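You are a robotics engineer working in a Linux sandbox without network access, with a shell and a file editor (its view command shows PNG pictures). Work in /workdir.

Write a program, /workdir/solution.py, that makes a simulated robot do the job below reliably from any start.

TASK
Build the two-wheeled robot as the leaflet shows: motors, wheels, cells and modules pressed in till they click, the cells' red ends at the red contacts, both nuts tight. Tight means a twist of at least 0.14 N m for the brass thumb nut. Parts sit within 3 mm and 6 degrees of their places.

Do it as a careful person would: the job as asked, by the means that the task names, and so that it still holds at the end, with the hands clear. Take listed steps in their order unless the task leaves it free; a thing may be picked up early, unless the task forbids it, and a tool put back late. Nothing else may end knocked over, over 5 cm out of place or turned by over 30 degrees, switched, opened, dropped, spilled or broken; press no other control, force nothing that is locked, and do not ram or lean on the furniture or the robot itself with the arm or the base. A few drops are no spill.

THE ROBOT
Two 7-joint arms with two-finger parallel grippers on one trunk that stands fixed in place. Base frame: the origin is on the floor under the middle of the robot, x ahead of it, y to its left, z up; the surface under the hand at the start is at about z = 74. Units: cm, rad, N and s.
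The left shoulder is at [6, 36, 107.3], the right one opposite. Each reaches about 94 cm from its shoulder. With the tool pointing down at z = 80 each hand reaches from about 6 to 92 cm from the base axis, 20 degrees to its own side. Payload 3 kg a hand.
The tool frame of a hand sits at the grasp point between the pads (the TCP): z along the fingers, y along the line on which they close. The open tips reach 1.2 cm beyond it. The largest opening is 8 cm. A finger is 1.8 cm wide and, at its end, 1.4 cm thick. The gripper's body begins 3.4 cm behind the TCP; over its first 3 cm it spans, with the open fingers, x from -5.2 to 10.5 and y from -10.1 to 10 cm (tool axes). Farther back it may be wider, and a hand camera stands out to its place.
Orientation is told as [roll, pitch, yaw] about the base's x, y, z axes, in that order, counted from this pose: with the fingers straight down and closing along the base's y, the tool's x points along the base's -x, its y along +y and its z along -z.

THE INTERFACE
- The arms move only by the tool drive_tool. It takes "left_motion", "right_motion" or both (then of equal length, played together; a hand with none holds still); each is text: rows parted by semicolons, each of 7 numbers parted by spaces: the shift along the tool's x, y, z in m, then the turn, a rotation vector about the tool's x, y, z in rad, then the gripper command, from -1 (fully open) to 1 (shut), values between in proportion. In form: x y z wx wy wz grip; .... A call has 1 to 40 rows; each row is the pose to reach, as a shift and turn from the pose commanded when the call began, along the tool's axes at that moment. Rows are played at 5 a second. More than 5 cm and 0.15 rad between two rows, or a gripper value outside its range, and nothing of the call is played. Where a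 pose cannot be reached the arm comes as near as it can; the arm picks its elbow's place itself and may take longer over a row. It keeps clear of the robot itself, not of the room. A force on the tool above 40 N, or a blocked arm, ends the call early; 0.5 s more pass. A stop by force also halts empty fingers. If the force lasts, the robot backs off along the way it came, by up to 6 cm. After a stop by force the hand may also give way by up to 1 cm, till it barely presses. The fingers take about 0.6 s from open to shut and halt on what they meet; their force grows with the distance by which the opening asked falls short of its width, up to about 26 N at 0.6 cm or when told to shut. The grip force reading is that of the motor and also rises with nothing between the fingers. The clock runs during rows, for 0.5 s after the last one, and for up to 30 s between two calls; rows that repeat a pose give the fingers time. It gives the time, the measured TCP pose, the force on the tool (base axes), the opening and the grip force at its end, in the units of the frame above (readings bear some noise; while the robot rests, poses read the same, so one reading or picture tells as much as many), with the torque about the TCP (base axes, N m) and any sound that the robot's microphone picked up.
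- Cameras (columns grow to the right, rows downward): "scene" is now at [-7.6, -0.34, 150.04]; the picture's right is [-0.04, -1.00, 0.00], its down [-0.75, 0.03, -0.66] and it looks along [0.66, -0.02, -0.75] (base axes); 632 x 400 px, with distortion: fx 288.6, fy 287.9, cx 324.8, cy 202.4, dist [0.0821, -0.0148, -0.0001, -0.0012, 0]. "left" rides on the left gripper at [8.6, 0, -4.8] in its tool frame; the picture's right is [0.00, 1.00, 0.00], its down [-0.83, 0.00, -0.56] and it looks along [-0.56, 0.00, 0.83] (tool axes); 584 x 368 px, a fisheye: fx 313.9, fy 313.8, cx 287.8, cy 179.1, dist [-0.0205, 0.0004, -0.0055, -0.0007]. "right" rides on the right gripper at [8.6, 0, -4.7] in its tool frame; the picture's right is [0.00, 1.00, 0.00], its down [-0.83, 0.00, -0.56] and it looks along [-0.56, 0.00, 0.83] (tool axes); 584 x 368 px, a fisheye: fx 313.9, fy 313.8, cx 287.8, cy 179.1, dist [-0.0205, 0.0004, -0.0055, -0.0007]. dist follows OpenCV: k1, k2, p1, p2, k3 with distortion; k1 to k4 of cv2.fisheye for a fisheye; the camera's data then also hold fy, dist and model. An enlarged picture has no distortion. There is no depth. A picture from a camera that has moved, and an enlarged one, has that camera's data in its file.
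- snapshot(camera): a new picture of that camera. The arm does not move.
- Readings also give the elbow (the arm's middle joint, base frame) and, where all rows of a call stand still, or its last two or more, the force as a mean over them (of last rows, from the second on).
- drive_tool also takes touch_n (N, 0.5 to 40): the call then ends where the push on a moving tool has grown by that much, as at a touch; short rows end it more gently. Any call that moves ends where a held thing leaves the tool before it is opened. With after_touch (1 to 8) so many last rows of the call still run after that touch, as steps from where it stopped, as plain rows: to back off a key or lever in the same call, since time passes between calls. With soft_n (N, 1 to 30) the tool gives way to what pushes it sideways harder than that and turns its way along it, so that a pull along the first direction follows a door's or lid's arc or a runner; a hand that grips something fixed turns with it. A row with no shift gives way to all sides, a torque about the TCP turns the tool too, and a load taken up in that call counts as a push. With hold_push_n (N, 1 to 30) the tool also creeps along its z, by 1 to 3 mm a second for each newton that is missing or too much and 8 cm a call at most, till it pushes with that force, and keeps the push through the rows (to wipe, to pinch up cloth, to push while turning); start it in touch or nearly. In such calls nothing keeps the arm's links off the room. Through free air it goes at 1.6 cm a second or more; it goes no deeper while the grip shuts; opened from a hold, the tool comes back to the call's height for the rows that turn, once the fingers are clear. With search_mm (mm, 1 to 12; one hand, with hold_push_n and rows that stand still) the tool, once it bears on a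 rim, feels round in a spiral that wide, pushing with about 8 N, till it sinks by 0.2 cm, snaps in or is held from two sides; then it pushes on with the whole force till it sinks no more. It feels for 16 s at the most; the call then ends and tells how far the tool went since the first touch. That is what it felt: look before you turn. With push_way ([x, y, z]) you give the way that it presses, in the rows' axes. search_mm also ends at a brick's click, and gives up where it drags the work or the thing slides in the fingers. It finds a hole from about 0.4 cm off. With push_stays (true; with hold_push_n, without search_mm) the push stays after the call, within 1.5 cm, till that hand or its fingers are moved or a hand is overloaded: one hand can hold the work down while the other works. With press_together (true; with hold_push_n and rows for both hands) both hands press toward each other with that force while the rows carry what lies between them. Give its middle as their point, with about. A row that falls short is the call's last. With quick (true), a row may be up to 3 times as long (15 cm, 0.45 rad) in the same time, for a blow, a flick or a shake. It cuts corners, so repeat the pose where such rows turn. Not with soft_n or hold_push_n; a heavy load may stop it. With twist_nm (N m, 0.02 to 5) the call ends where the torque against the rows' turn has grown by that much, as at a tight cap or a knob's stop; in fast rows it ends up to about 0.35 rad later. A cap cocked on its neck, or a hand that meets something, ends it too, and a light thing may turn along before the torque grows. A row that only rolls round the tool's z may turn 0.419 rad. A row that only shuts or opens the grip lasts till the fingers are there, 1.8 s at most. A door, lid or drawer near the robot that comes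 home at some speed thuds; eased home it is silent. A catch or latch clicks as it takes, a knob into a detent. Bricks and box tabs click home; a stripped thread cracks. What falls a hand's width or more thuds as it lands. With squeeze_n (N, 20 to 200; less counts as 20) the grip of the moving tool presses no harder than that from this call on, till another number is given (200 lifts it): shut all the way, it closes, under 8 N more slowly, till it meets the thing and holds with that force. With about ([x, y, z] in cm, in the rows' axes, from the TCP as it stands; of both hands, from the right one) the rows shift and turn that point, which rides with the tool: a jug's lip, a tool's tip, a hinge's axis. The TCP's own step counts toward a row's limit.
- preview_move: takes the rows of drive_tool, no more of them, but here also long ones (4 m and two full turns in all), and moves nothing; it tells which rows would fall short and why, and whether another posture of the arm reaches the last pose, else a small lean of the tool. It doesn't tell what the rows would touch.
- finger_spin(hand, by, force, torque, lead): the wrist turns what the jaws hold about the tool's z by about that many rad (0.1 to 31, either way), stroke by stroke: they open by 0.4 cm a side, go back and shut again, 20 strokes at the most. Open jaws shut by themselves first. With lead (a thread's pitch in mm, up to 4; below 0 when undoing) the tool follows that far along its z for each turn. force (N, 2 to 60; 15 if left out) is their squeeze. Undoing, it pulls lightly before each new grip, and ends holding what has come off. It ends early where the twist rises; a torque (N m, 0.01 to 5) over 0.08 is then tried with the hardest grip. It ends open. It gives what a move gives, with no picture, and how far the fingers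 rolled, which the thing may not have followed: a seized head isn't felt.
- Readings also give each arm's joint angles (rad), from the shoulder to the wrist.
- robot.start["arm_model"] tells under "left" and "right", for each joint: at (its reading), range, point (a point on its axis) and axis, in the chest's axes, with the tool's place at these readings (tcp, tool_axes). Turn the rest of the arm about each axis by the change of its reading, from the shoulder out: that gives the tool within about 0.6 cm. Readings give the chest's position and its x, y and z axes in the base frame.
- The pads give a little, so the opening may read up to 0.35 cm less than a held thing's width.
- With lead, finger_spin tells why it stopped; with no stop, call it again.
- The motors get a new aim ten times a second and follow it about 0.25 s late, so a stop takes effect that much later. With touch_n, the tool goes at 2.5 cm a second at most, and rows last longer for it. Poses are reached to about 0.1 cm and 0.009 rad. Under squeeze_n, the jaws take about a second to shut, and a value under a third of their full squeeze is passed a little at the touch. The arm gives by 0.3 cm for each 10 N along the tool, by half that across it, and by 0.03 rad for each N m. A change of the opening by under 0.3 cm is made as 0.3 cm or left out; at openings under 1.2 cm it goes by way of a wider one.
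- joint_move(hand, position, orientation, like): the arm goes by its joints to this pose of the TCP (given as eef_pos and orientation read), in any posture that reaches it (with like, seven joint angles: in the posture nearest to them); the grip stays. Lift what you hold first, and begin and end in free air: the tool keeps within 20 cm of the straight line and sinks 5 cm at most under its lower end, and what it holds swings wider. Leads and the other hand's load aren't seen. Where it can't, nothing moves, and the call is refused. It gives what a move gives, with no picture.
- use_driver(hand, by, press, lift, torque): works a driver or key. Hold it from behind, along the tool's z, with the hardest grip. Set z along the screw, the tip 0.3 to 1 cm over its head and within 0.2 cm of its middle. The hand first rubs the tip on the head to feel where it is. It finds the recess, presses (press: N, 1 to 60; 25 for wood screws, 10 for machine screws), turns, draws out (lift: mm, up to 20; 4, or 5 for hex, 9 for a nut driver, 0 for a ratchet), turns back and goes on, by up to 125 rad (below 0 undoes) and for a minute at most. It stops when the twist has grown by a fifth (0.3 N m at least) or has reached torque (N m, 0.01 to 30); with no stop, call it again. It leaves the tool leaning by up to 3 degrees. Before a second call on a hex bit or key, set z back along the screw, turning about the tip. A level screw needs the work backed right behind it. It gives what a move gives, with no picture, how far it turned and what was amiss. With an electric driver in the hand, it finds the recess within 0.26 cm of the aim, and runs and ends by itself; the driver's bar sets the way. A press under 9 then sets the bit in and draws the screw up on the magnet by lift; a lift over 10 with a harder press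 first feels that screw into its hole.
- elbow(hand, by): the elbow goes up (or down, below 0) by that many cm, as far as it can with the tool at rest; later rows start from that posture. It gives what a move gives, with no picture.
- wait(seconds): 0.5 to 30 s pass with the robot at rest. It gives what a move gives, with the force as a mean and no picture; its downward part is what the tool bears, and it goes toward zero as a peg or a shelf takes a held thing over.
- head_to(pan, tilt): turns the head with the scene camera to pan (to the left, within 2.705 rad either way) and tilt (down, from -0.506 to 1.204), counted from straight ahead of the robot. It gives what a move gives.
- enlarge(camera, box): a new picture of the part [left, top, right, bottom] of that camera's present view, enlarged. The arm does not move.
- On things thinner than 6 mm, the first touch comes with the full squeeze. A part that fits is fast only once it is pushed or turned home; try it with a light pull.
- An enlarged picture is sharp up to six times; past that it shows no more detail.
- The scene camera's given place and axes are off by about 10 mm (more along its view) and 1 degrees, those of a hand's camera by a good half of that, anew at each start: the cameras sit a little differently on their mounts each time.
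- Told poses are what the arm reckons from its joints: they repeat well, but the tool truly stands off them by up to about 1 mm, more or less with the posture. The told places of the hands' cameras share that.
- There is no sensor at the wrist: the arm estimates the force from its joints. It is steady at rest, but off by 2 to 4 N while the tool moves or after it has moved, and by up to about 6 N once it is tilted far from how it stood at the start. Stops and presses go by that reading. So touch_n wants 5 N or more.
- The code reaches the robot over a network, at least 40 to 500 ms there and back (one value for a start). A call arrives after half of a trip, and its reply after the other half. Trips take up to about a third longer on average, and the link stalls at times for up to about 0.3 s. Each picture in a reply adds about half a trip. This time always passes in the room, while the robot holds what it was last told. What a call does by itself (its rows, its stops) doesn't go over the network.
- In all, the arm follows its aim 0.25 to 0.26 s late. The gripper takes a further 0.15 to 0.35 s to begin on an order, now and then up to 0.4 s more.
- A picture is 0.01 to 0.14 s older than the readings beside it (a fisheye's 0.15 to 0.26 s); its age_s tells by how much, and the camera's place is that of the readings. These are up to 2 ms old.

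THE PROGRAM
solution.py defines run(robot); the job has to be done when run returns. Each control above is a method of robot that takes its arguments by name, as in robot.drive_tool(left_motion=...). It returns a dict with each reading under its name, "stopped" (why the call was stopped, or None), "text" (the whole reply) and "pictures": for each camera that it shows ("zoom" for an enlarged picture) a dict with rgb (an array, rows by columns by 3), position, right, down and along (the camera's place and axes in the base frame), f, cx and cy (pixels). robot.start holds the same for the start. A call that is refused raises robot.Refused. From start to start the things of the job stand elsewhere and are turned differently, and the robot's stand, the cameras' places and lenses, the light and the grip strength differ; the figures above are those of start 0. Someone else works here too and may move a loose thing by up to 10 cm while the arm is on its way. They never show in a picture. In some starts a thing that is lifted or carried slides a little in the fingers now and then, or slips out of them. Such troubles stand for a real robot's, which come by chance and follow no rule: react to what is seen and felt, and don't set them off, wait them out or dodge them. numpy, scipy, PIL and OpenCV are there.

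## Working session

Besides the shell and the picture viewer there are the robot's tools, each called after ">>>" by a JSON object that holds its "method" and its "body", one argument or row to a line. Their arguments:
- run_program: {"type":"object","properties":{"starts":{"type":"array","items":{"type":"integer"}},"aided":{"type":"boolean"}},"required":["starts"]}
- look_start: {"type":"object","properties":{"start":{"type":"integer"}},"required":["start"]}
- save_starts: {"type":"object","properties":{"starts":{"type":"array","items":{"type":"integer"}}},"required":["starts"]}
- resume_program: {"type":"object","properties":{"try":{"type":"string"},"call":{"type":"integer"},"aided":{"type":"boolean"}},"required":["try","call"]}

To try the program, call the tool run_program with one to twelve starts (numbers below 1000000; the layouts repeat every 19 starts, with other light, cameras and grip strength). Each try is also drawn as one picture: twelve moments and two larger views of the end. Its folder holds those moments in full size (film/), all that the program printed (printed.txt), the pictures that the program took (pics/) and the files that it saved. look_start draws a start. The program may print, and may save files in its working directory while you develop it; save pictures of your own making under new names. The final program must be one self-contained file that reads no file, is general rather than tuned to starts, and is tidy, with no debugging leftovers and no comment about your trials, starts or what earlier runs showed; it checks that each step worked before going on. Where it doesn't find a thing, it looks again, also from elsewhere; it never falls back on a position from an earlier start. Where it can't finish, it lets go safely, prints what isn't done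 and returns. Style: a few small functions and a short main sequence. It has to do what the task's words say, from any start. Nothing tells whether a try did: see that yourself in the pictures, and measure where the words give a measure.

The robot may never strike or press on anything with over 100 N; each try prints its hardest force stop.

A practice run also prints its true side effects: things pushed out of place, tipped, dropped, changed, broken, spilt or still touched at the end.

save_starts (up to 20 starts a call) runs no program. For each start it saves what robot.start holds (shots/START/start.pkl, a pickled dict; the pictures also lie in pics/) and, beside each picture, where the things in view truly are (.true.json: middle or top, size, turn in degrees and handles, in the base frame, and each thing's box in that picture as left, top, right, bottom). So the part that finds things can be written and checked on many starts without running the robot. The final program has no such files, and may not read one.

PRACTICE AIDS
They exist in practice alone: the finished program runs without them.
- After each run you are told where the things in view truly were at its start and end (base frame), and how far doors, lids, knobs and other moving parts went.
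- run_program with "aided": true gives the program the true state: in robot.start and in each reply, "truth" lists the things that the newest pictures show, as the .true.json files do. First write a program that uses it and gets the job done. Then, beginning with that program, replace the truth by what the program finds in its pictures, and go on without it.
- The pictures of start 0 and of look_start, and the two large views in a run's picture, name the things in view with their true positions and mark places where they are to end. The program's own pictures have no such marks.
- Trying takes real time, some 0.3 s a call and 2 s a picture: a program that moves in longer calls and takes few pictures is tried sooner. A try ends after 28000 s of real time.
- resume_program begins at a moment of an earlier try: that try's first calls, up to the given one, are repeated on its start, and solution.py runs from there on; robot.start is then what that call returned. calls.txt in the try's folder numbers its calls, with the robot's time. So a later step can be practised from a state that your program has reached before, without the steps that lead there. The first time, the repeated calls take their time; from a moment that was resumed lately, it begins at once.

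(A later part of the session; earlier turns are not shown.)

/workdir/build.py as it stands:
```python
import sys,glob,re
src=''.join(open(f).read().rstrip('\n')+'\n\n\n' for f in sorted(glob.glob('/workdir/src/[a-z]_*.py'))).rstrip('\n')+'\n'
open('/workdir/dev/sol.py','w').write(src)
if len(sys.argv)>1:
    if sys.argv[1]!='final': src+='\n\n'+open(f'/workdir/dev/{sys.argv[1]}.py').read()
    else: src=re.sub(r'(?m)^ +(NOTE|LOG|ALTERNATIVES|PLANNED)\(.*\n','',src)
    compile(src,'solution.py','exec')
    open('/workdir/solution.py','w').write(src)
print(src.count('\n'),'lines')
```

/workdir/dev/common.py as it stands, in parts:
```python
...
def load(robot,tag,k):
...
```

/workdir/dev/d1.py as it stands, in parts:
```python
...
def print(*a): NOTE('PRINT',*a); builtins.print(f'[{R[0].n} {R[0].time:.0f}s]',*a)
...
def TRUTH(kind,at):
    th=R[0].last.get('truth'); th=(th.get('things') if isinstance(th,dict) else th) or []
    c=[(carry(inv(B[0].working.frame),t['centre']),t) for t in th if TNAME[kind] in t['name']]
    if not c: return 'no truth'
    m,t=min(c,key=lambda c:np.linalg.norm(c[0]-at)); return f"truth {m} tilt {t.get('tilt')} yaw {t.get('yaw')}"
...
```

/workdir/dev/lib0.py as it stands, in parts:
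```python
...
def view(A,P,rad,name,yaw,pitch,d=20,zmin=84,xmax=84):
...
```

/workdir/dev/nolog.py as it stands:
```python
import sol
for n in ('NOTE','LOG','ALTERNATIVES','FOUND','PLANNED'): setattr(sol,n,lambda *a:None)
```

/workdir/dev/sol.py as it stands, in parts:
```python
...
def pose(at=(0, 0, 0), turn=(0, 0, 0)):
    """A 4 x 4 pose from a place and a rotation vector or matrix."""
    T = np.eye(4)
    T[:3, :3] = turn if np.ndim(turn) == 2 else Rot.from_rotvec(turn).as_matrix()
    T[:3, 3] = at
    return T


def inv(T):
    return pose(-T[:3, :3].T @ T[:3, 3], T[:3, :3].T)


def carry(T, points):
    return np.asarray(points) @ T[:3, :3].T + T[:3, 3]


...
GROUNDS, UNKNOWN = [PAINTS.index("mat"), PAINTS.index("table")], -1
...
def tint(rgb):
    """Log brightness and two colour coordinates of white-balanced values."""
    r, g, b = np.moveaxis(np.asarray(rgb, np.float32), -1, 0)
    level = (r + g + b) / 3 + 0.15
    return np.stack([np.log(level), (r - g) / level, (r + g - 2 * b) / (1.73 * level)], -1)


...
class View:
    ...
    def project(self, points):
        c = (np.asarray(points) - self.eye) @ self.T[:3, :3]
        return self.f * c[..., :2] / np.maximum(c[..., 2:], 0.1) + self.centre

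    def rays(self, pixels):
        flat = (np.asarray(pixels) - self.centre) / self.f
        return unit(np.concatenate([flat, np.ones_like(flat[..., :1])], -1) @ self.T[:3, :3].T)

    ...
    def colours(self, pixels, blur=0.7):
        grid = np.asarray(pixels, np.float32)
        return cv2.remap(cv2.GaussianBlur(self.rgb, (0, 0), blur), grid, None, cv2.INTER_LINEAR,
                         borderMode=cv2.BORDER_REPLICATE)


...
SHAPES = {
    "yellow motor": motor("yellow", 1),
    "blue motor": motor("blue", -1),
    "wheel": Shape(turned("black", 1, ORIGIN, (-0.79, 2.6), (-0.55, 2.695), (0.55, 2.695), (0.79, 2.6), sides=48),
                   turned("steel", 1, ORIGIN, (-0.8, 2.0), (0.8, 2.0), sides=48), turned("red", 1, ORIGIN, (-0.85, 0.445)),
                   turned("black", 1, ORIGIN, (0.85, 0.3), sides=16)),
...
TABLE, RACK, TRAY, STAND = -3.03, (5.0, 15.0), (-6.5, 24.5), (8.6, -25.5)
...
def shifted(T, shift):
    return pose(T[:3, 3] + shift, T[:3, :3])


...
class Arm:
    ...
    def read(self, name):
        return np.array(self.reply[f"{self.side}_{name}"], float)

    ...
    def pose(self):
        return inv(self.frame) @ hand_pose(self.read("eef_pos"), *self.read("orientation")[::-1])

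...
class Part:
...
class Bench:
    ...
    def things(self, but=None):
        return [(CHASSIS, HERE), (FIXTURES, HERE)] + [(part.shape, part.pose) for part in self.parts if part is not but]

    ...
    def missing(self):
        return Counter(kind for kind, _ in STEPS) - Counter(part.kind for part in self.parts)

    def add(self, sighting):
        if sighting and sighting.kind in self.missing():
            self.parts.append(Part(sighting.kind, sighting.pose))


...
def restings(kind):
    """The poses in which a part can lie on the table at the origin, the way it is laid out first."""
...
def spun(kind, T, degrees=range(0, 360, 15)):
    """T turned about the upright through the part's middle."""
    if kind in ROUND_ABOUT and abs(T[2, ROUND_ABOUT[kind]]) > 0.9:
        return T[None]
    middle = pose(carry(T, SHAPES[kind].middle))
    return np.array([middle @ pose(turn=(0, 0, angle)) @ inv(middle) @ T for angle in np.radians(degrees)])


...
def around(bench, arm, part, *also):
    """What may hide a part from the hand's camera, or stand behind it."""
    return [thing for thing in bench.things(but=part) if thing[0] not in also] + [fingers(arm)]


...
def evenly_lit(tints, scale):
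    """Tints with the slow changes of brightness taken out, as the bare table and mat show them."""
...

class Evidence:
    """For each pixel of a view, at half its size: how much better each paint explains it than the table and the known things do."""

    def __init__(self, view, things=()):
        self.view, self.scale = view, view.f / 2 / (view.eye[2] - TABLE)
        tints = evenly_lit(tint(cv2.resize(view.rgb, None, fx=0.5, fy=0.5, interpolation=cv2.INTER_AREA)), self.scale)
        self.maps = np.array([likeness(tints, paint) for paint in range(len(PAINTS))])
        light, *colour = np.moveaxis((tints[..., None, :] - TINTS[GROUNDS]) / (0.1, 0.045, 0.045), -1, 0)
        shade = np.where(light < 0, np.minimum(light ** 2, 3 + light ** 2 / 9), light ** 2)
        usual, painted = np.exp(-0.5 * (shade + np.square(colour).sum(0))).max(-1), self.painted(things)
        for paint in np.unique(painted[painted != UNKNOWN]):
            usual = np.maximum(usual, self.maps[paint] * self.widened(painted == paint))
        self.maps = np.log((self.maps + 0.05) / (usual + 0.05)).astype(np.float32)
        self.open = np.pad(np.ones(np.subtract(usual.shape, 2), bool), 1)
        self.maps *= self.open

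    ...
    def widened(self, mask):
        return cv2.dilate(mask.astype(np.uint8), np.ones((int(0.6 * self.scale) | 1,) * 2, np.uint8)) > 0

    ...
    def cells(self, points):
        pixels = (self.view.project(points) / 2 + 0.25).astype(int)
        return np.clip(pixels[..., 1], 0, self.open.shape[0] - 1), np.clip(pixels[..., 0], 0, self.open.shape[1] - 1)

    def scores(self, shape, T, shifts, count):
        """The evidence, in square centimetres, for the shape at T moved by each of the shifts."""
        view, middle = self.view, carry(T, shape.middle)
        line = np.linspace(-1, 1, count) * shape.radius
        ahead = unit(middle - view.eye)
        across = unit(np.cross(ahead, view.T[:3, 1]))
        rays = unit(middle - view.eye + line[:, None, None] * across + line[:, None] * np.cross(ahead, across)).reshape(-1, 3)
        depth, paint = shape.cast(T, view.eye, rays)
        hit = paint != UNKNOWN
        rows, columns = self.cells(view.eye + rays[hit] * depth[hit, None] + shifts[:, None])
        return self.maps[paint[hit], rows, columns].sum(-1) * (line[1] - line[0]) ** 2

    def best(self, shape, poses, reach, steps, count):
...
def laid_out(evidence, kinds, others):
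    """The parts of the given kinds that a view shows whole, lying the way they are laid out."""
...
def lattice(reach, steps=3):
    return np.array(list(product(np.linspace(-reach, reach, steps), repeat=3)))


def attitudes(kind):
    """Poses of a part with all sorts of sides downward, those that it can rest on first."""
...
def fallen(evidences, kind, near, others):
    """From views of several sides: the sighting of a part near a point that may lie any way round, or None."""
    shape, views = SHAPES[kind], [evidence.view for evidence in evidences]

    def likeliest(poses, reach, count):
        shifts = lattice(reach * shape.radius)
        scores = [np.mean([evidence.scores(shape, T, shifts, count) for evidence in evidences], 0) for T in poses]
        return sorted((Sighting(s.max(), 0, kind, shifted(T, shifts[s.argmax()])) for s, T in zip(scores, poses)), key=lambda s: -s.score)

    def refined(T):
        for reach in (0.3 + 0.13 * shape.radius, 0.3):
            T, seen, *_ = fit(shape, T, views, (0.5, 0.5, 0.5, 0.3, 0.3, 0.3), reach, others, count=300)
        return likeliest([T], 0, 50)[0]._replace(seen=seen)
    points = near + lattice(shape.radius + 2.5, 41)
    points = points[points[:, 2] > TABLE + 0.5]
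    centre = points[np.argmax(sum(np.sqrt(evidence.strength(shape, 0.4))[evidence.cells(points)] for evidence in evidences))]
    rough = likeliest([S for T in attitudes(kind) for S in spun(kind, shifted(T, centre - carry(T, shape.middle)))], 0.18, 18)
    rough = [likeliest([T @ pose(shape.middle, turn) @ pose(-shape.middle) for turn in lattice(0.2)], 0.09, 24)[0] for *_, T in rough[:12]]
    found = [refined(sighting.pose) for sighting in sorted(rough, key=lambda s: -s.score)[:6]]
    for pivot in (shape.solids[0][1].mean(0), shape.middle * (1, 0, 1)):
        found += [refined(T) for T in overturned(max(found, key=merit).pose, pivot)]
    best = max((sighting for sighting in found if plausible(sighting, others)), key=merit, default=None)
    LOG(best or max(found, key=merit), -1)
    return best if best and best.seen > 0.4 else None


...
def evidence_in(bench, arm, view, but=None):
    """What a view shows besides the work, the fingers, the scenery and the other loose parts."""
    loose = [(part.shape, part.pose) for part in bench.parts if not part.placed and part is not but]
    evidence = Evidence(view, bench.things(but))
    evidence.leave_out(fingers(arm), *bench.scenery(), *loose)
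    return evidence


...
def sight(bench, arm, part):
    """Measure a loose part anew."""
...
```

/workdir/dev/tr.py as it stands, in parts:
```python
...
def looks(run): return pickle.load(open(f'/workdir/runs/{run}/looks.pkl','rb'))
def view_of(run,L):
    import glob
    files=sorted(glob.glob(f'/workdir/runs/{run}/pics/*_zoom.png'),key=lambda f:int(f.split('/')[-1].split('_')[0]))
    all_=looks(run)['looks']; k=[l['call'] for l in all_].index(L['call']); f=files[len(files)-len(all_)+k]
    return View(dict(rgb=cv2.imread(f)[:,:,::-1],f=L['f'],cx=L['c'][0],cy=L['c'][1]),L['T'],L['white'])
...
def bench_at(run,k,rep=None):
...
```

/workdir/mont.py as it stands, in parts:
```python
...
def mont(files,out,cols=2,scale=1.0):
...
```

View /workdir/runs/027_start39/film.png

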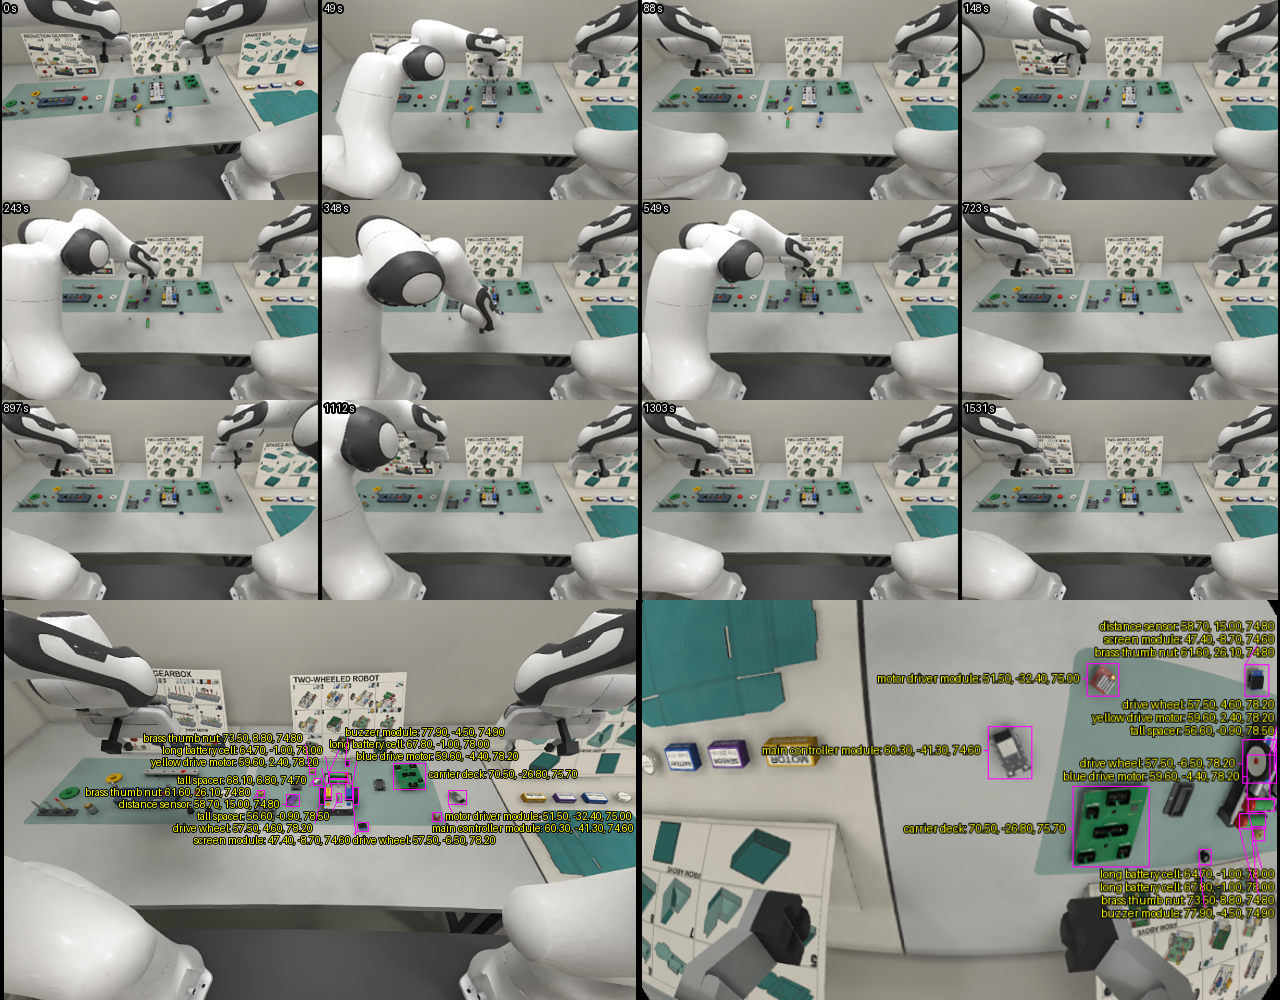

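```bash
cd /workdir && cat mont.py dev/tr.py; ls runs/027_start49/pics | grep -E "^(23[0-9]|24[0-9])" | grep png; for s in 48 51 56; do grep -B3 -A6 "not where" runs/027_start$s/log.txt | cut -c1-170; echo; done
```

```text
import sys, cv2, numpy as np
def mont(files,out,cols=2,scale=1.0):
    ims=[cv2.imread(f) if isinstance(f,str) else f for f in files]
    ims=[cv2.resize(i,None,fx=scale,fy=scale,interpolation=cv2.INTER_CUBIC if scale>1 else cv2.INTER_AREA) for i in ims]
    h=max(i.shape[0] for i in ims); w=max(i.shape[1] for i in ims)
    rows=(len(ims)+cols-1)//cols
    M=np.zeros((rows*h,cols*w,3),np.uint8)
    for k,i in enumerate(ims):
        M[k//cols*h:k//cols*h+i.shape[0],k%cols*w:k%cols*w+i.shape[1]]=i
    cv2.imwrite(out,M)
if __name__=='__main__':
    mont(sys.argv[4:],sys.argv[1],int(sys.argv[2]),float(sys.argv[3]))
from sol import *
import nolog
import pickle,json,sys,time
sys.path.insert(0,'/workdir')
from mont import mont
np.set_printoptions(precision=3,suppress=True,linewidth=200)
def start(s): return pickle.load(open(f'/workdir/shots/{s}/start.pkl','rb'))
def things(s): return json.load(open(f'/workdir/shots/{s}/pics/000_scene.true.json'))['things']
def centre(s):
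    w=[t['centre'] for t in things(s) if t['name']=='drive wheel']
    return np.array([w[0][0]-5,(w[0][1]+w[1][1])/2,77.03])
src=open('/workdir/dev/x1.py').read(); exec(src[src.index('def truth_pose'):src.index('def keep')])
class Fake:
    def __init__(s,st): s.start=st
def bench_of(s):
    b=Bench(Fake(start(s))); C=centre(s)
    for a in b.arms: a.frame=pose(C)
    b.parts=[Part(*truth_pose(t,C)) for t in things(s)]
    return b
def bench_of(s):
    b=Bench(Fake(start(s))); C=centre(s)
    for a in b.arms: a.frame=pose(C)
    b.parts=[Part(*truth_pose(t,C)) for t in things(s)]; b.leaflet=pickle.load(open('/workdir/dev/leaflets.pkl','rb'))[s]
    return b
def looks(run): return pickle.load(open(f'/workdir/runs/{run}/looks.pkl','rb'))
def view_of(run,L):
    import glob
    files=sorted(glob.glob(f'/workdir/runs/{run}/pics/*_zoom.png'),key=lambda f:int(f.split('/')[-1].split('_')[0]))
    all_=looks(run)['looks']; k=[l['call'] for l in all_].index(L['call']); f=files[len(files)-len(all_)+k]
    return View(dict(rgb=cv2.imread(f)[:,:,::-1],f=L['f'],cx=L['c'][0],cy=L['c'][1]),L['T'],L['white'])
def look_at(run,call):
    L=[l for l in looks(run)['looks'] if l['call']==call][0]; return L,view_of(run,L)
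def things_at(L,but=None,base=True): return [(CHASSIS,HERE),(FIXTURES,HERE)][0 if base else 1:]+[(SHAPES[k],T) for i,(k,T,p) in enumerate(L['parts']) if i!=but]+[(Shape(*finger_solids(L['width'])),L['hand'])]
def bench_at(run,k,rep=None):
    S=pickle.load(open(f'/workdir/runs/{run}/st_{k}.pkl','rb')); st=dict(rep or start(int(run.split('start')[-1])%19)); st['arm_model']=S['model']
    st['pictures']={s:a['lens'] for s,a in zip(('left','right'),S['arms'])}
    b=Bench(Fake(st)); b.leaflet=S['leaflet']
    for a,d in zip(b.arms,S['arms']):
        a.__dict__.update(d)
        if a.side==S['working']: b.working=a
    for kind,T,p in S['parts']: b.parts.append(Part(kind,T)); b.parts[-1].placed=p
    return b
def lean(T): return round(np.degrees(np.arccos(-T[2,2].clip(-1,1))))
def say(p): return p and f"{p.part.kind} {p.part.middle.round(1)} {p.arm.side} cost {p.cost:.1f} {'direct' if p.direct else 'relay'} w{p.grasp.width} gc{p.grasp.cost:.1f} gap{p.gap} leans {lean(p.pick)} {lean(p.put@p.grasp.pose)}"
236_zoom.png
[112 277s] plan blue motor [-2.52 -7.16 -1.93] [-0. -0.  1.] gc 2.0 right cost 6.4 relay w 6.5 gap 0.6 leans 0 0
[114 282s]    alt blue motor [(140, -30.7, 0.09), (142, -28.6, 0.09)]
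[114 282s]   sight blue motor [0. 0. 0. 0. 0. 0.] 0.09
[114 282s] PRINT blue motor: it is not where it was
[124 301s]    FALLEN blue motor [ -7.62 -13.56  -2.05] up [-0.02  0.01  1.  ] yaw 177 seen 0.69 q 2.01 truth [ -7.68 -14.08  -2.  ] tilt 0 yaw 87.0
[124 301s] plan blue motor [ -7.62 -13.56  -2.05] [-0.02  0.01  1.  ] gc 0.0 right cost 0.6 direct w 1.9 gap 0.6 leans 1 0
[127 322s]    alt blue motor [(177, 29.8, 0.66), (177, 28.4, 0.57)]
[127 322s]   sight blue motor [-0.02  0.    0.01 -0.    0.03  0.07] 0.66
[137 338s]      meas blue motor [ 0.02 -0.09  0.06 -0.01 -0.08  0.04] seen 0.59 sup 594 work [ 0.01 -0.03  0.02 -0.  ] 
[139 342s]      meas blue motor [-0.   -0.   -0.   -0.03 -0.06  0.04] seen 0.59 sup 546 work [ 0.02 -0.03  0.06  0.  ] 

[75 143s] plan blue motor [ -3.45 -12.01  -1.94] [-0. -0.  1.] gc 0.0 right cost -0.1 direct w 1.9 gap 0.6 leans 0 0
[78 154s]    alt blue motor [(-67, -22.3, 0.05), (-67, -22.6, 0.05)]
[78 154s]   sight blue motor [0. 0. 0. 0. 0. 0.] 0.05
[78 154s] PRINT blue motor: it is not where it was
[88 172s]    FALLEN blue motor [ -3.11 -18.3   -1.99] up [-0.01 -0.01  1.  ] yaw -52 seen 0.63 q 2.12 truth [ -2.72 -17.84  -1.97] tilt 0 yaw -142.0
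[88 172s] plan blue motor [ -3.11 -18.3   -1.99] [-0.01 -0.01  1.  ] gc 2.0 right cost 6.4 relay w 6.5 gap 0.6 leans 1 0
[90 187s]    alt blue motor [(-53, 31.7, 0.64), (-53, 33.3, 0.59)]
[90 187s]   sight blue motor [ 0.01 -0.02 -0.01 -0.02 -0.03 -0.14] 0.64
[100 202s]      meas blue motor [ 0.05  0.06 -0.01  0.03 -0.03 -0.05] seen 0.69 sup 712 work [-0.04  0.01 -0.03 -0.07] 
[102 206s]       {'touch_n': 6} pos [44.14, 2.02, 75.97] F [0.9, 0.1, 2.6] w 6.46 |  | 

[504 1334s]    FALLEN sensor [-18.98  -9.93  -2.3 ] up [ 1.   -0.01  0.  ] yaw -11 seen 0.75 q 4.04 truth [-18.92  -9.88  -2.29] tilt 90 yaw 180.0
[504 1334s] plan sensor [-18.98  -9.93  -2.3 ] [ 1.   -0.01  0.  ] gc 4.0 left cost 19.5 relay w 4.5 gap 0.6 leans 30 50
[507 1353s]   sight sensor [0. 0. 0. 0. 0. 0.] 0.04
[507 1353s] PRINT sensor: it is not where it was
[518 1380s]    FALLEN sensor [-12.03  -9.03  -2.34] up [ 1.   -0.01  0.01] yaw -46 seen 0.73 q 4.08 truth [-11.92  -8.98  -2.29] tilt 90 yaw -174.0
[518 1380s] plan sensor [-12.03  -9.03  -2.34] [ 1.   -0.01  0.01] gc 2.0 right cost 7.6 relay w 2.9 gap 0.6 leans 10 10
[520 1397s]   sight sensor [ 0.   -0.01  0.   -0.06 -0.17 -0.  ] 0.77
[527 1409s]      meas sensor [-0.09  0.01  0.06 -0.03 -0.14 -0.01] seen 0.68 sup 546 work [0. 0. 0. 0.] 
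[529 1414s]       {'touch_n': 6} pos [42.32, -1.1, 75.72] F [-0.3, 0.0, 0.9] w 2.8 | touch5 | 
[539 1434s]    FALLEN sensor [-19.   -10.07  -2.31] up [ 1.   -0.01  0.01] yaw -39 seen 0.75 q 4.06 truth [-18.92  -9.98  -2.29] tilt 90 yaw 180.0
```

```bash
cd /workdir/dev && cat > t11.py <<'E'
from tr import *
run='027_start49'; Ls=[L for L in looks(run)['looks'] if 236<=L['call']<=247]
ims=[]
for L in Ls:
    v=view_of(run,L); print(L['call'],L['by'],v.rgb.shape); im=(v.rgb*150).clip(0,255).astype(np.uint8)[:,:,::-1]
    ims.append(cv2.resize(im,(420,420)))
    p=v.project([[-19.16,10.39,-1.7],[-19.16,10.39,-0.25],[-21,12,-3],[-17,8,-3]]); print(v.colours(p[None])[0].round(2).tolist())
mont(ims,'/workdir/m.png',3)
E
python t11.py
```

```text
237 sight (584, 584, 3)
[[0.75, 0.7200000286102295, 0.7099999785423279], [0.3100000023841858, 0.30000001192092896, 0.28999999165534973], [0.8199999928474426, 0.8100000023841858, 0.7900000214576721], [1.0199999809265137, 1.0099999904632568, 1.0099999904632568]]
241 look_from (584, 584, 3)
[[1.2200000286102295, 1.2000000476837158, 1.2100000381469727], [0.2800000011920929, 0.27000001072883606, 0.27000001072883606], [1.1100000143051147, 1.1100000143051147, 1.1100000143051147], [1.1200000047683716, 1.1100000143051147, 1.1200000047683716]]
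243 look_from (584, 584, 3)
[[0.7400000095367432, 0.7099999785423279, 0.699999988079071], [0.25, 0.23999999463558197, 0.23000000417232513], [0.8899999856948853, 0.8799999952316284, 0.8700000047683716], [1.0700000524520874, 1.059999942779541, 1.0700000524520874]]
245 look_from (584, 584, 3)
[[0.6399999856948853, 0.6200000047683716, 0.6200000047683716], [0.20000000298023224, 0.1899999976158142, 0.1899999976158142], [0.9100000262260437, 0.9100000262260437, 0.8999999761581421], [0.9700000286102295, 0.9599999785423279, 0.9700000286102295]]
247 look_from (584, 584, 3)
[[1.0, 0.9700000286102295, 0.9599999785423279], [0.5400000214576721, 0.5199999809265137, 0.5199999809265137], [0.9599999785423279, 0.949999988079071, 0.949999988079071], [1.0299999713897705, 1.0199999809265137, 1.0199999809265137]]
```

View /workdir/m.png

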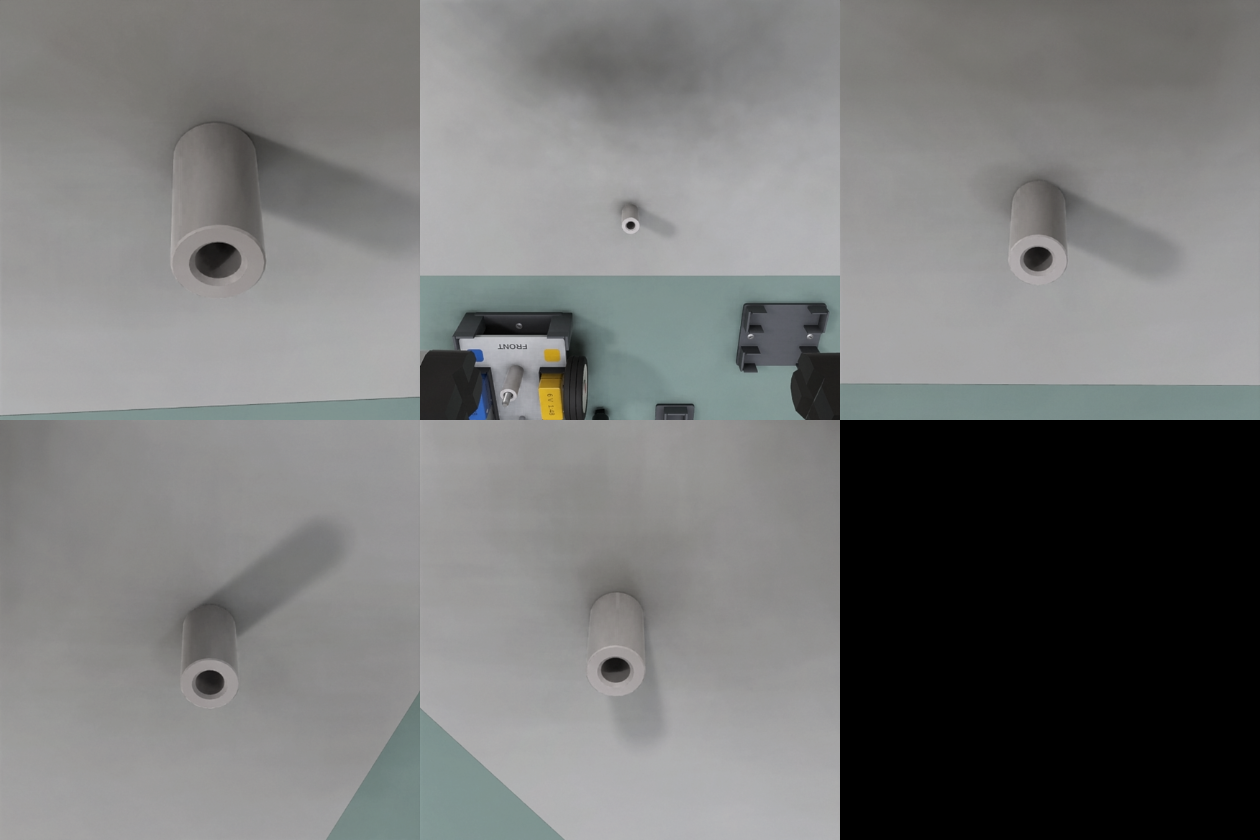

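```bash
cd /workdir && cp -r src src_v4 && cd dev && cat > t12.py <<'E'
from tr import *
run='027_start49'; Ls=[L for L in looks(run)['looks'] if 236<=L['call']<=247]
L2=[L for L in looks('027_start39')['looks'] if L['call'] in (257,259,261,263)]
ims=[]
for r,L in [(run,L) for L in Ls[:4]]+[('027_start39',L) for L in L2[:2]]:
    v=view_of(r,L); half=cv2.resize(v.rgb,None,fx=0.5,fy=0.5,interpolation=cv2.INTER_AREA)
    lg=np.log(half+0.15)
    def grad(s):
        b=cv2.GaussianBlur(lg,(0,0),s); return np.sqrt((np.square(np.gradient(b,axis=(0,1))).sum(0)).mean(-1))
    fine=np.abs(cv2.GaussianBlur(lg,(0,0),0.7)-cv2.GaussianBlur(lg,(0,0),1.6)).mean(-1)
    e=np.tanh((fine/0.012)**2)
    ims.append(cv2.resize((e*255).astype(np.uint8)[...,None].repeat(3,2),(400,400)))
mont(ims,'/workdir/m.png',3)
E
python t12.py
```

```text
(no output)
```

View /workdir/m.png

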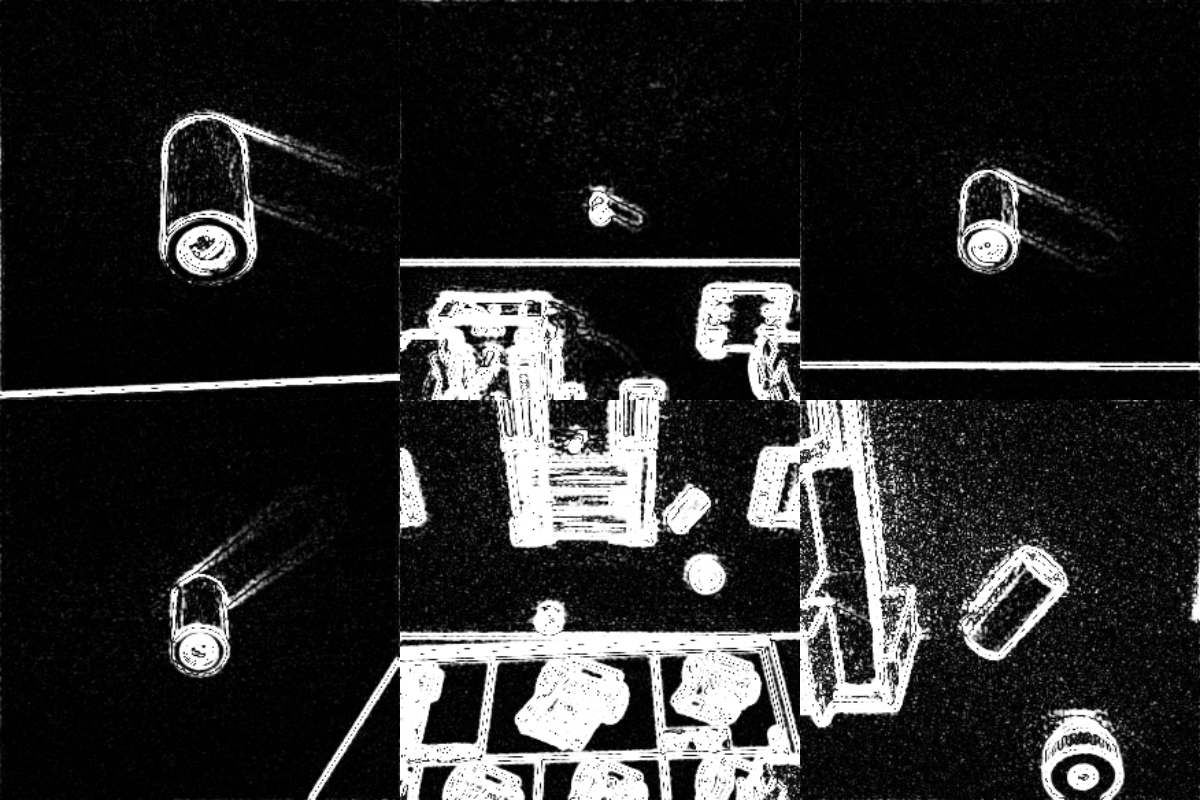

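```bash
cd /workdir && python - <<'E'
def sub(path,old,new):
    s=open(path).read(); assert s.count(old)==1,(path,old,s.count(old)); open(path,'w').write(s.replace(old,new))
G='src/g_find.py'
sub(G,'''class Evidence:
    """For each pixel of a view, at half its size: how much better each paint explains it than the table and the known things do."""
''','''def sharp_edges(rgb, scale):
    """From 0 to 1: how near each pixel is to an edge that is crisper than a shadow's."""
    fine, coarse = (cv2.GaussianBlur(np.log(rgb + 0.15), (0, 0), blur) for blur in (0.7, 1.6))
    return cv2.GaussianBlur(np.tanh((np.abs(fine - coarse).mean(-1) / 0.02) ** 2), (0, 0), 0.08 * scale)


class Evidence:
    """For each pixel of a view, at half its size: how much better each paint explains it than the table and the
    known things do, and whether it shows an edge that is not theirs."""
''')
sub(G,'''        tints = evenly_lit(tint(cv2.resize(view.rgb, None, fx=0.5, fy=0.5, interpolation=cv2.INTER_AREA)), self.scale)
''','''        rgb = cv2.resize(view.rgb, None, fx=0.5, fy=0.5, interpolation=cv2.INTER_AREA)
        tints = evenly_lit(tint(rgb), self.scale)
''')
sub(G,'''        self.maps = np.log((self.maps + 0.05) / (usual + 0.05)).astype(np.float32)
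''','''        edges = (sharp_edges(rgb, self.scale) - 0.3) * ~self.widened(painted != UNKNOWN)
        self.maps = np.r_[np.log((self.maps + 0.05) / (usual + 0.05)), edges[None]].astype(np.float32)
''')
sub(G,'''        hit = paint != UNKNOWN
        rows, columns = self.cells(view.eye + rays[hit] * depth[hit, None] + shifts[:, None])
        return self.maps[paint[hit], rows, columns].sum(-1) * (line[1] - line[0]) ** 2
''','''        hit, step = paint != UNKNOWN, line[1] - line[0]
        border = np.any([paint != np.roll(paint, away) for away in (1, -1, count, -count)], 0)[hit]
        rows, columns = self.cells(view.eye + rays[hit] * depth[hit, None] + shifts[:, None])
        return self.maps[paint[hit], rows, columns].sum(-1) * step ** 2 + self.maps[-1, rows, columns] @ border * step / shape.radius
''')
sub(G,'''    def likeliest(poses, reach, count):
        shifts = lattice(reach * shape.radius)
''','''    def likeliest(poses, shifts, count):
''')
sub(G,'return likeliest([T], 0, 50)[0]','return likeliest([T], lattice(0, 1), 50)[0]')
sub(G,'''    rough = likeliest([S for T in attitudes(kind) for S in spun(kind, shifted(T, centre - carry(T, shape.middle)))], 0.18, 18)
    rough = [likeliest([T @ pose(shape.middle, turn) @ pose(-shape.middle) for turn in lattice(0.2)], 0.09, 24)[0] for *_, T in rough[:12]]
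''','''    on_table = [S for T in restings(kind) for S in spun(kind, shifted(T, centre * (1, 1, 0)))]
    anywhere = [S for T in attitudes(kind) for S in spun(kind, shifted(T, centre - carry(T, shape.middle)))]
    rough = likeliest(on_table, lattice(1.5, 13)[6::13], 18)[:4] + likeliest(anywhere, lattice(0.18 * shape.radius), 18)[:10]
    turns = [pose(shape.middle, turn) @ pose(-shape.middle) for turn in lattice(0.2)]
    rough = [likeliest(sighting.pose @ turns, lattice(0.09 * shape.radius), 24)[0] for sighting in rough]
''')
sub('dev/d1.py',"inv(B[0].working.frame)","inv((B[0].working or B[0].arms[0]).frame)")
E
python build.py; cd dev; cat > t13.py <<'E'
# regression of sight / take_stock on saved looks
from tr import *
import sol,glob
TN={'yellow motor':'yellow','blue motor':'blue','driver':'driver m'}
def setup(run,L):
    b=bench_at(run,0); b.parts=[Part(k,T) for k,T,p in L['parts']]
    for q,(k,T,p) in zip(b.parts,L['parts']): q.placed=p
    class A: width=L['width']; pose=L['hand']; look=staticmethod(lambda *a:view_of(run,L))
    return b,A
def truth(L,kind,m):
    tr=[carry(inv(L['frame']),x['centre']) for x in L['truth'] if TN.get(kind,kind) in x['name']]
    return min(tr,key=lambda c:np.linalg.norm(c-m)) if tr else m*np.nan
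mode=sys.argv[1]
for run in sys.argv[2:]:
    Ls=looks(run)['looks']; out=[]; t=time.time()
    if mode=='sight':
        for L in [L for L in Ls if L['by']=='sight']:
            b,A=setup(run,L); part=min(b.parts,key=lambda p:np.linalg.norm(p.middle-L['point'])); got=[]
            sol.ALTERNATIVES=lambda f:got.append(max(f,key=merit))
            try: sight(b,A,part)
            except Trouble: pass
            f=got[0]; m=carry(f.pose,part.shape.middle*(1,0,1)); e=np.linalg.norm((m-truth(L,part.kind,m))[:2])
            if f.seen<0.55 or e>0.3 or part.kind=='spacer': out.append(f"{L['call']}:{part.kind[:6]} s{f.seen:.2f} q{f.score/part.shape.radius**2:.1f} e{e:.1f}")
    else:
        c0=pickle.load(open(f'/workdir/runs/{run}/st_0.pkl','rb'))['call']; S=[L for L in Ls if L['call']<=c0 and abs(L['point'][2]-TABLE)<0.01]
        b,A=setup(run,S[0]); b.parts=[]
        for L in S:
            A=setup(run,L)[1]
            for f in laid_out(evidence_in(b,A,view_of(run,L)),b.missing(),around(b,A,None)):
                b.add(f); m=carry(f.pose,SHAPES[f.kind].middle*(1,0,1)); e=np.linalg.norm((m-truth(L,f.kind,m))[:2])
                if f.seen<0.55 or not e<0.6 or f.kind=='spacer': out.append(f"{f.kind[:6]} s{f.seen:.2f} q{f.score/SHAPES[f.kind].radius**2:.1f} e{e:.1f}")
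        out.append(f'missing {dict(b.missing())}')
    print(run,f'{time.time()-t:.0f}s',' | '.join(out),flush=True)
E
R=$(cd ../runs; ls -d 027_*); (python t13.py sight $R > /tmp/a.txt 2>&1 &  python t13.py stock $R > /tmp/b.txt 2>&1; wait); cat /tmp/a.txt /tmp/b.txt
```

```text
1750 lines
027_start38 14s 228:spacer s0.66 q1.8 e0.1 | 249:spacer s0.75 q1.7 e0.1
027_start39 7s 221:spacer s0.60 q1.9 e0.0 | 245:spacer s0.70 q1.9 e0.1 | 247:spacer s0.69 q1.8 e0.1
027_start48 15s 114:blue m s0.09 q-2.1 e5.9 | 292:spacer s0.66 q1.6 e0.1 | 311:spacer s0.67 q1.8 e0.1
027_start49 6s 213:spacer s0.58 q1.8 e0.2 | 237:spacer s0.60 q1.5 e0.1
027_start50 15s 246:spacer s0.64 q1.5 e0.1 | 267:spacer s0.68 q2.2 e0.2
027_start51 16s 78:blue m s0.05 q-1.7 e4.9 | 262:spacer s0.65 q2.1 e0.2 | 284:spacer s0.64 q2.4 e0.2
027_start52 16s 235:spacer s0.50 q1.6 e0.1 | 258:spacer s0.57 q2.1 e0.1 | 277:deck s0.55 q3.7 e0.1
027_start53 15s 213:spacer s0.68 q1.4 e0.2 | 241:spacer s0.65 q2.1 e0.1
027_start54 15s 203:spacer s0.70 q1.5 e0.2 | 227:spacer s0.67 q1.5 e0.1
027_start55 16s 224:spacer s0.63 q2.1 e0.1 | 246:spacer s0.63 q1.9 e0.1
027_start56 17s 224:spacer s0.67 q2.4 e0.1 | 247:spacer s0.69 q2.4 e0.1 | 507:sensor s0.04 q-3.0 e5.8
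027_start38 15s spacer s0.76 q3.4 e0.2 | spacer s0.75 q3.2 e0.1 | missing {}
027_start39 13s spacer s0.70 q3.3 e0.1 | spacer s0.79 q2.9 e0.0 | missing {}
027_start48 18s spacer s0.80 q3.3 e0.1 | spacer s0.74 q3.1 e0.1 | missing {'buzzer': 1}
027_start49 12s spacer s0.78 q3.0 e0.3 | spacer s0.77 q2.7 e0.2 | missing {}
027_start50 15s spacer s0.74 q2.8 e0.1 | spacer s0.80 q3.2 e0.1 | missing {}
027_start51 14s spacer s0.68 q3.2 e0.3 | spacer s0.77 q2.9 e0.3 | missing {}
027_start52 15s spacer s0.76 q2.6 e0.2 | spacer s0.77 q2.9 e0.3 | missing {}
027_start53 16s spacer s0.77 q3.4 e0.2 | spacer s0.78 q3.3 e0.2 | missing {}
027_start54 13s spacer s0.79 q3.1 e0.2 | spacer s0.79 q3.0 e0.0 | missing {}
027_start55 14s spacer s0.83 q3.2 e0.1 | spacer s0.73 q2.8 e0.2 | missing {}
027_start56 13s spacer s0.76 q3.1 e0.1 | spacer s0.78 q3.0 e0.1 | missing {}
```

```bash
cd /workdir && awk '/STEP 0/{exit} {print}' runs/027_start48/log.txt | grep -E "buzzer|FALLEN" | cut -c1-170; cd dev; cat > t10.py <<'E'
from tr import *
import sol
TN={'yellow motor':'yellow','blue motor':'blue','driver':'driver m'}
def groups(run):
    Ls=looks(run)['looks']; log=open(f'/workdir/runs/{run}/log.txt').read().split('\n')
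    F={int(l[1:].split()[0]):l.split('FALLEN ')[1].split(' [')[0] for l in log if 'FALLEN' in l}
    G=[]
    for k,L in enumerate(Ls):
        if L['call'] in F:
            same=[M for M in Ls[max(0,k-2):k+1] if np.allclose(M['point'],L['point'])]
            if len(same)>1 and not (k+1<len(Ls) and len(same)<3 and np.allclose(Ls[k+1]['point'],L['point'])): G.append((F[L['call']],same))
    return G
def test(run,kind,Ls):
    b=bench_at(run,0); L=Ls[0]; b.parts=[Part(k,T) for k,T,p in L['parts']]
    for q,(k,T,p) in zip(b.parts,L['parts']): q.placed=p
    evs=[]; t=time.time()
    for L in Ls:
        class A: width=L['width']; pose=L['hand']
        evs.append(evidence_in(b,A,view_of(run,L)))
    got=[]; sol.LOG=lambda f,w:got.append(f)
    ok=fallen(evs,kind,L['point'],b.things()); f=got[0]; m=carry(f.pose,SHAPES[kind].middle*(1,0,1))
    tr=[(carry(inv(L['frame']),x['centre']),x) for x in L['truth'] if TN.get(kind,kind) in x['name']]
    c,x=min(tr,key=lambda c:np.linalg.norm(c[0]-m)) if tr else (m*0,{})
    print(run[1:3],run[9:],L['call'],kind[:6],len(Ls),'OK' if ok else 'no',f's{f.seen:.2f} q{f.score/SHAPES[kind].radius**2:.1f}',m.round(0),f'e{np.linalg.norm(m-c):.1f}','tilt',round(np.degrees(np.arccos(f.pose[2,2]))),x.get('tilt'),f'{time.time()-t:.0f}s',flush=True)
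    return evs,f
if __name__=='__main__':
    for run in sys.argv[1:]:
        done=[]
        for kind,Ls in groups(run):
            if len(done)<6 and all(k!=kind or np.linalg.norm(p-Ls[0]['point'])>2 for k,p in done): done.append((kind,Ls[0]['point'])); test(run,kind,Ls)
E
(python t10.py 027_start49 027_start39 027_start38 027_start50 027_start56 > /tmp/a.txt 2>&1 & python t10.py 026_start0 026_start1 026_start10 026_start11 026_start12 026_start13 > /tmp/b.txt 2>&1; wait); cat /tmp/a.txt /tmp/b.txt
```

```text
[48 103s]    alt buzzer [(74, 5.4, 0.8), (88, 5.6, 0.75), (-139, 5.4, 0.66), (-8, 5.0, 0.68)]
[48 103s]    cand buzzer [19.78 -9.83 -2.13] up 1.00 seen 0.80 q 2.23 whole 0.73
[56 120s]    FALLEN buzzer [-8.03 -1.86 -2.21] up [-0.99 -0.13  0.05] yaw 21 seen 0.00 q -1.14 truth [19.72 -9.71 -2.2 ] tilt 0 yaw -19.0
[62 140s]    FALLEN buzzer [-8.41 -1.7  -1.8 ] up [-0.92 -0.2   0.35] yaw -113 seen 0.39 q -0.42 truth [19.72 -9.71 -2.2 ] tilt 0 yaw -19.0
[70 168s]    FALLEN buzzer [-8.09 -2.14 -2.27] up [ 0.9   0.4  -0.15] yaw 158 seen 0.00 q -0.74 truth [19.72 -9.71 -2.2 ] tilt 0 yaw -19.0
[76 187s]    FALLEN buzzer [-8.08 -1.87 -2.3 ] up [ 0.89  0.4  -0.22] yaw 149 seen 0.00 q -0.88 truth [19.72 -9.71 -2.2 ] tilt 0 yaw -19.0
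[84 211s]    FALLEN buzzer [-8.99 -1.45 -1.01] up [-0.86  0.09  0.5 ] yaw -92 seen 0.23 q -0.02 truth [19.72 -9.71 -2.2 ] tilt 0 yaw -19.0
[90 233s]    FALLEN buzzer [19.82 -9.83 -2.19] up [-0.01 -0.    1.  ] yaw 71 seen 0.75 q 2.79 truth [19.72 -9.71 -2.2 ] tilt 0 yaw -19.0
Traceback (most recent call last):
  File "/workdir/dev/t10.py", line 29, in <module>
    for kind,Ls in groups(run):
                   ~~~~~~^^^^^
  File "/workdir/dev/t10.py", line 6, in groups
    F={int(l[1:].split()[0]):l.split('FALLEN ')[1].split(' [')[0] for l in log if 'FALLEN' in l}
       ~~~^^^^^^^^^^^^^^^^^^
ValueError: invalid literal for int() with base 10: 'm=carry(f.pose,SHAPES[f.kind].middle);'
26 1 255 blue m 3 OK s0.61 q1.7 [-2. -3.  1.] e0.1 tilt 179 180 11s
26 1 366 blue m 3 OK s0.58 q1.8 [-2. -3.  1.] e4.0 tilt 178 None 9s
26 1 489 blue m 3 OK s0.58 q1.9 [-2. -3.  1.] e4.0 tilt 179 None 10s
26 10 56 buzzer 3 no s0.00 q-0.0 [-8. -3. -3.] e28.9 tilt 89 0 8s
26 10 145 buzzer 3 no s0.14 q0.9 [-10.  -4.  -2.] e30.3 tilt 103 0 12s
26 10 620 spacer 3 no s0.19 q1.9 [20. -9. -2.] e26.6 tilt 99 0 8s
26 10 628 spacer 3 no s0.03 q-0.3 [-6. -6. -2.] e7.3 tilt 104 0 10s
26 10 636 spacer 3 no s0.25 q0.7 [-19.  -6.  -3.] e16.2 tilt 93 0 8s
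26 10 688 spacer 3 no s0.25 q0.5 [-23. -14.  -3.] e23.5 tilt 103 0 8s
26 11 77 yellow 3 OK s0.55 q1.6 [-2.  1.  2.] e0.2 tilt 87 87 16s
26 11 139 yellow 2 OK s0.56 q1.7 [-2.  1.  2.] e0.1 tilt 87 87 11s
26 11 167 yellow 3 OK s0.53 q1.5 [-2.  1.  2.] e0.1 tilt 87 87 14s
26 12 78 yellow 3 OK s0.61 q1.7 [-4.  1.  2.] e0.1 tilt 20 20 12s
26 13 489 spacer 3 no s0.15 q0.4 [-19. -10.  -3.] e18.1 tilt 105 2 8s
26 13 495 spacer 3 no s0.28 q0.7 [ 19. -20.  -2.] e31.0 tilt 92 2 8s
26 13 570 spacer 3 no s0.30 q0.1 [-19. -13.  -3.] e19.9 tilt 107 2 11s
26 13 584 spacer 2 OK s0.40 q0.4 [ 19. -13.  -2.] e27.2 tilt 82 2 7s
26 13 632 spacer 3 no s0.60 q0.4 [-18. -29.  -5.] e33.1 tilt 80 2 9s
26 13 660 spacer 3 no s0.00 q0.1 [ 8. -1. -2.] e13.3 tilt 90 2 3s
```

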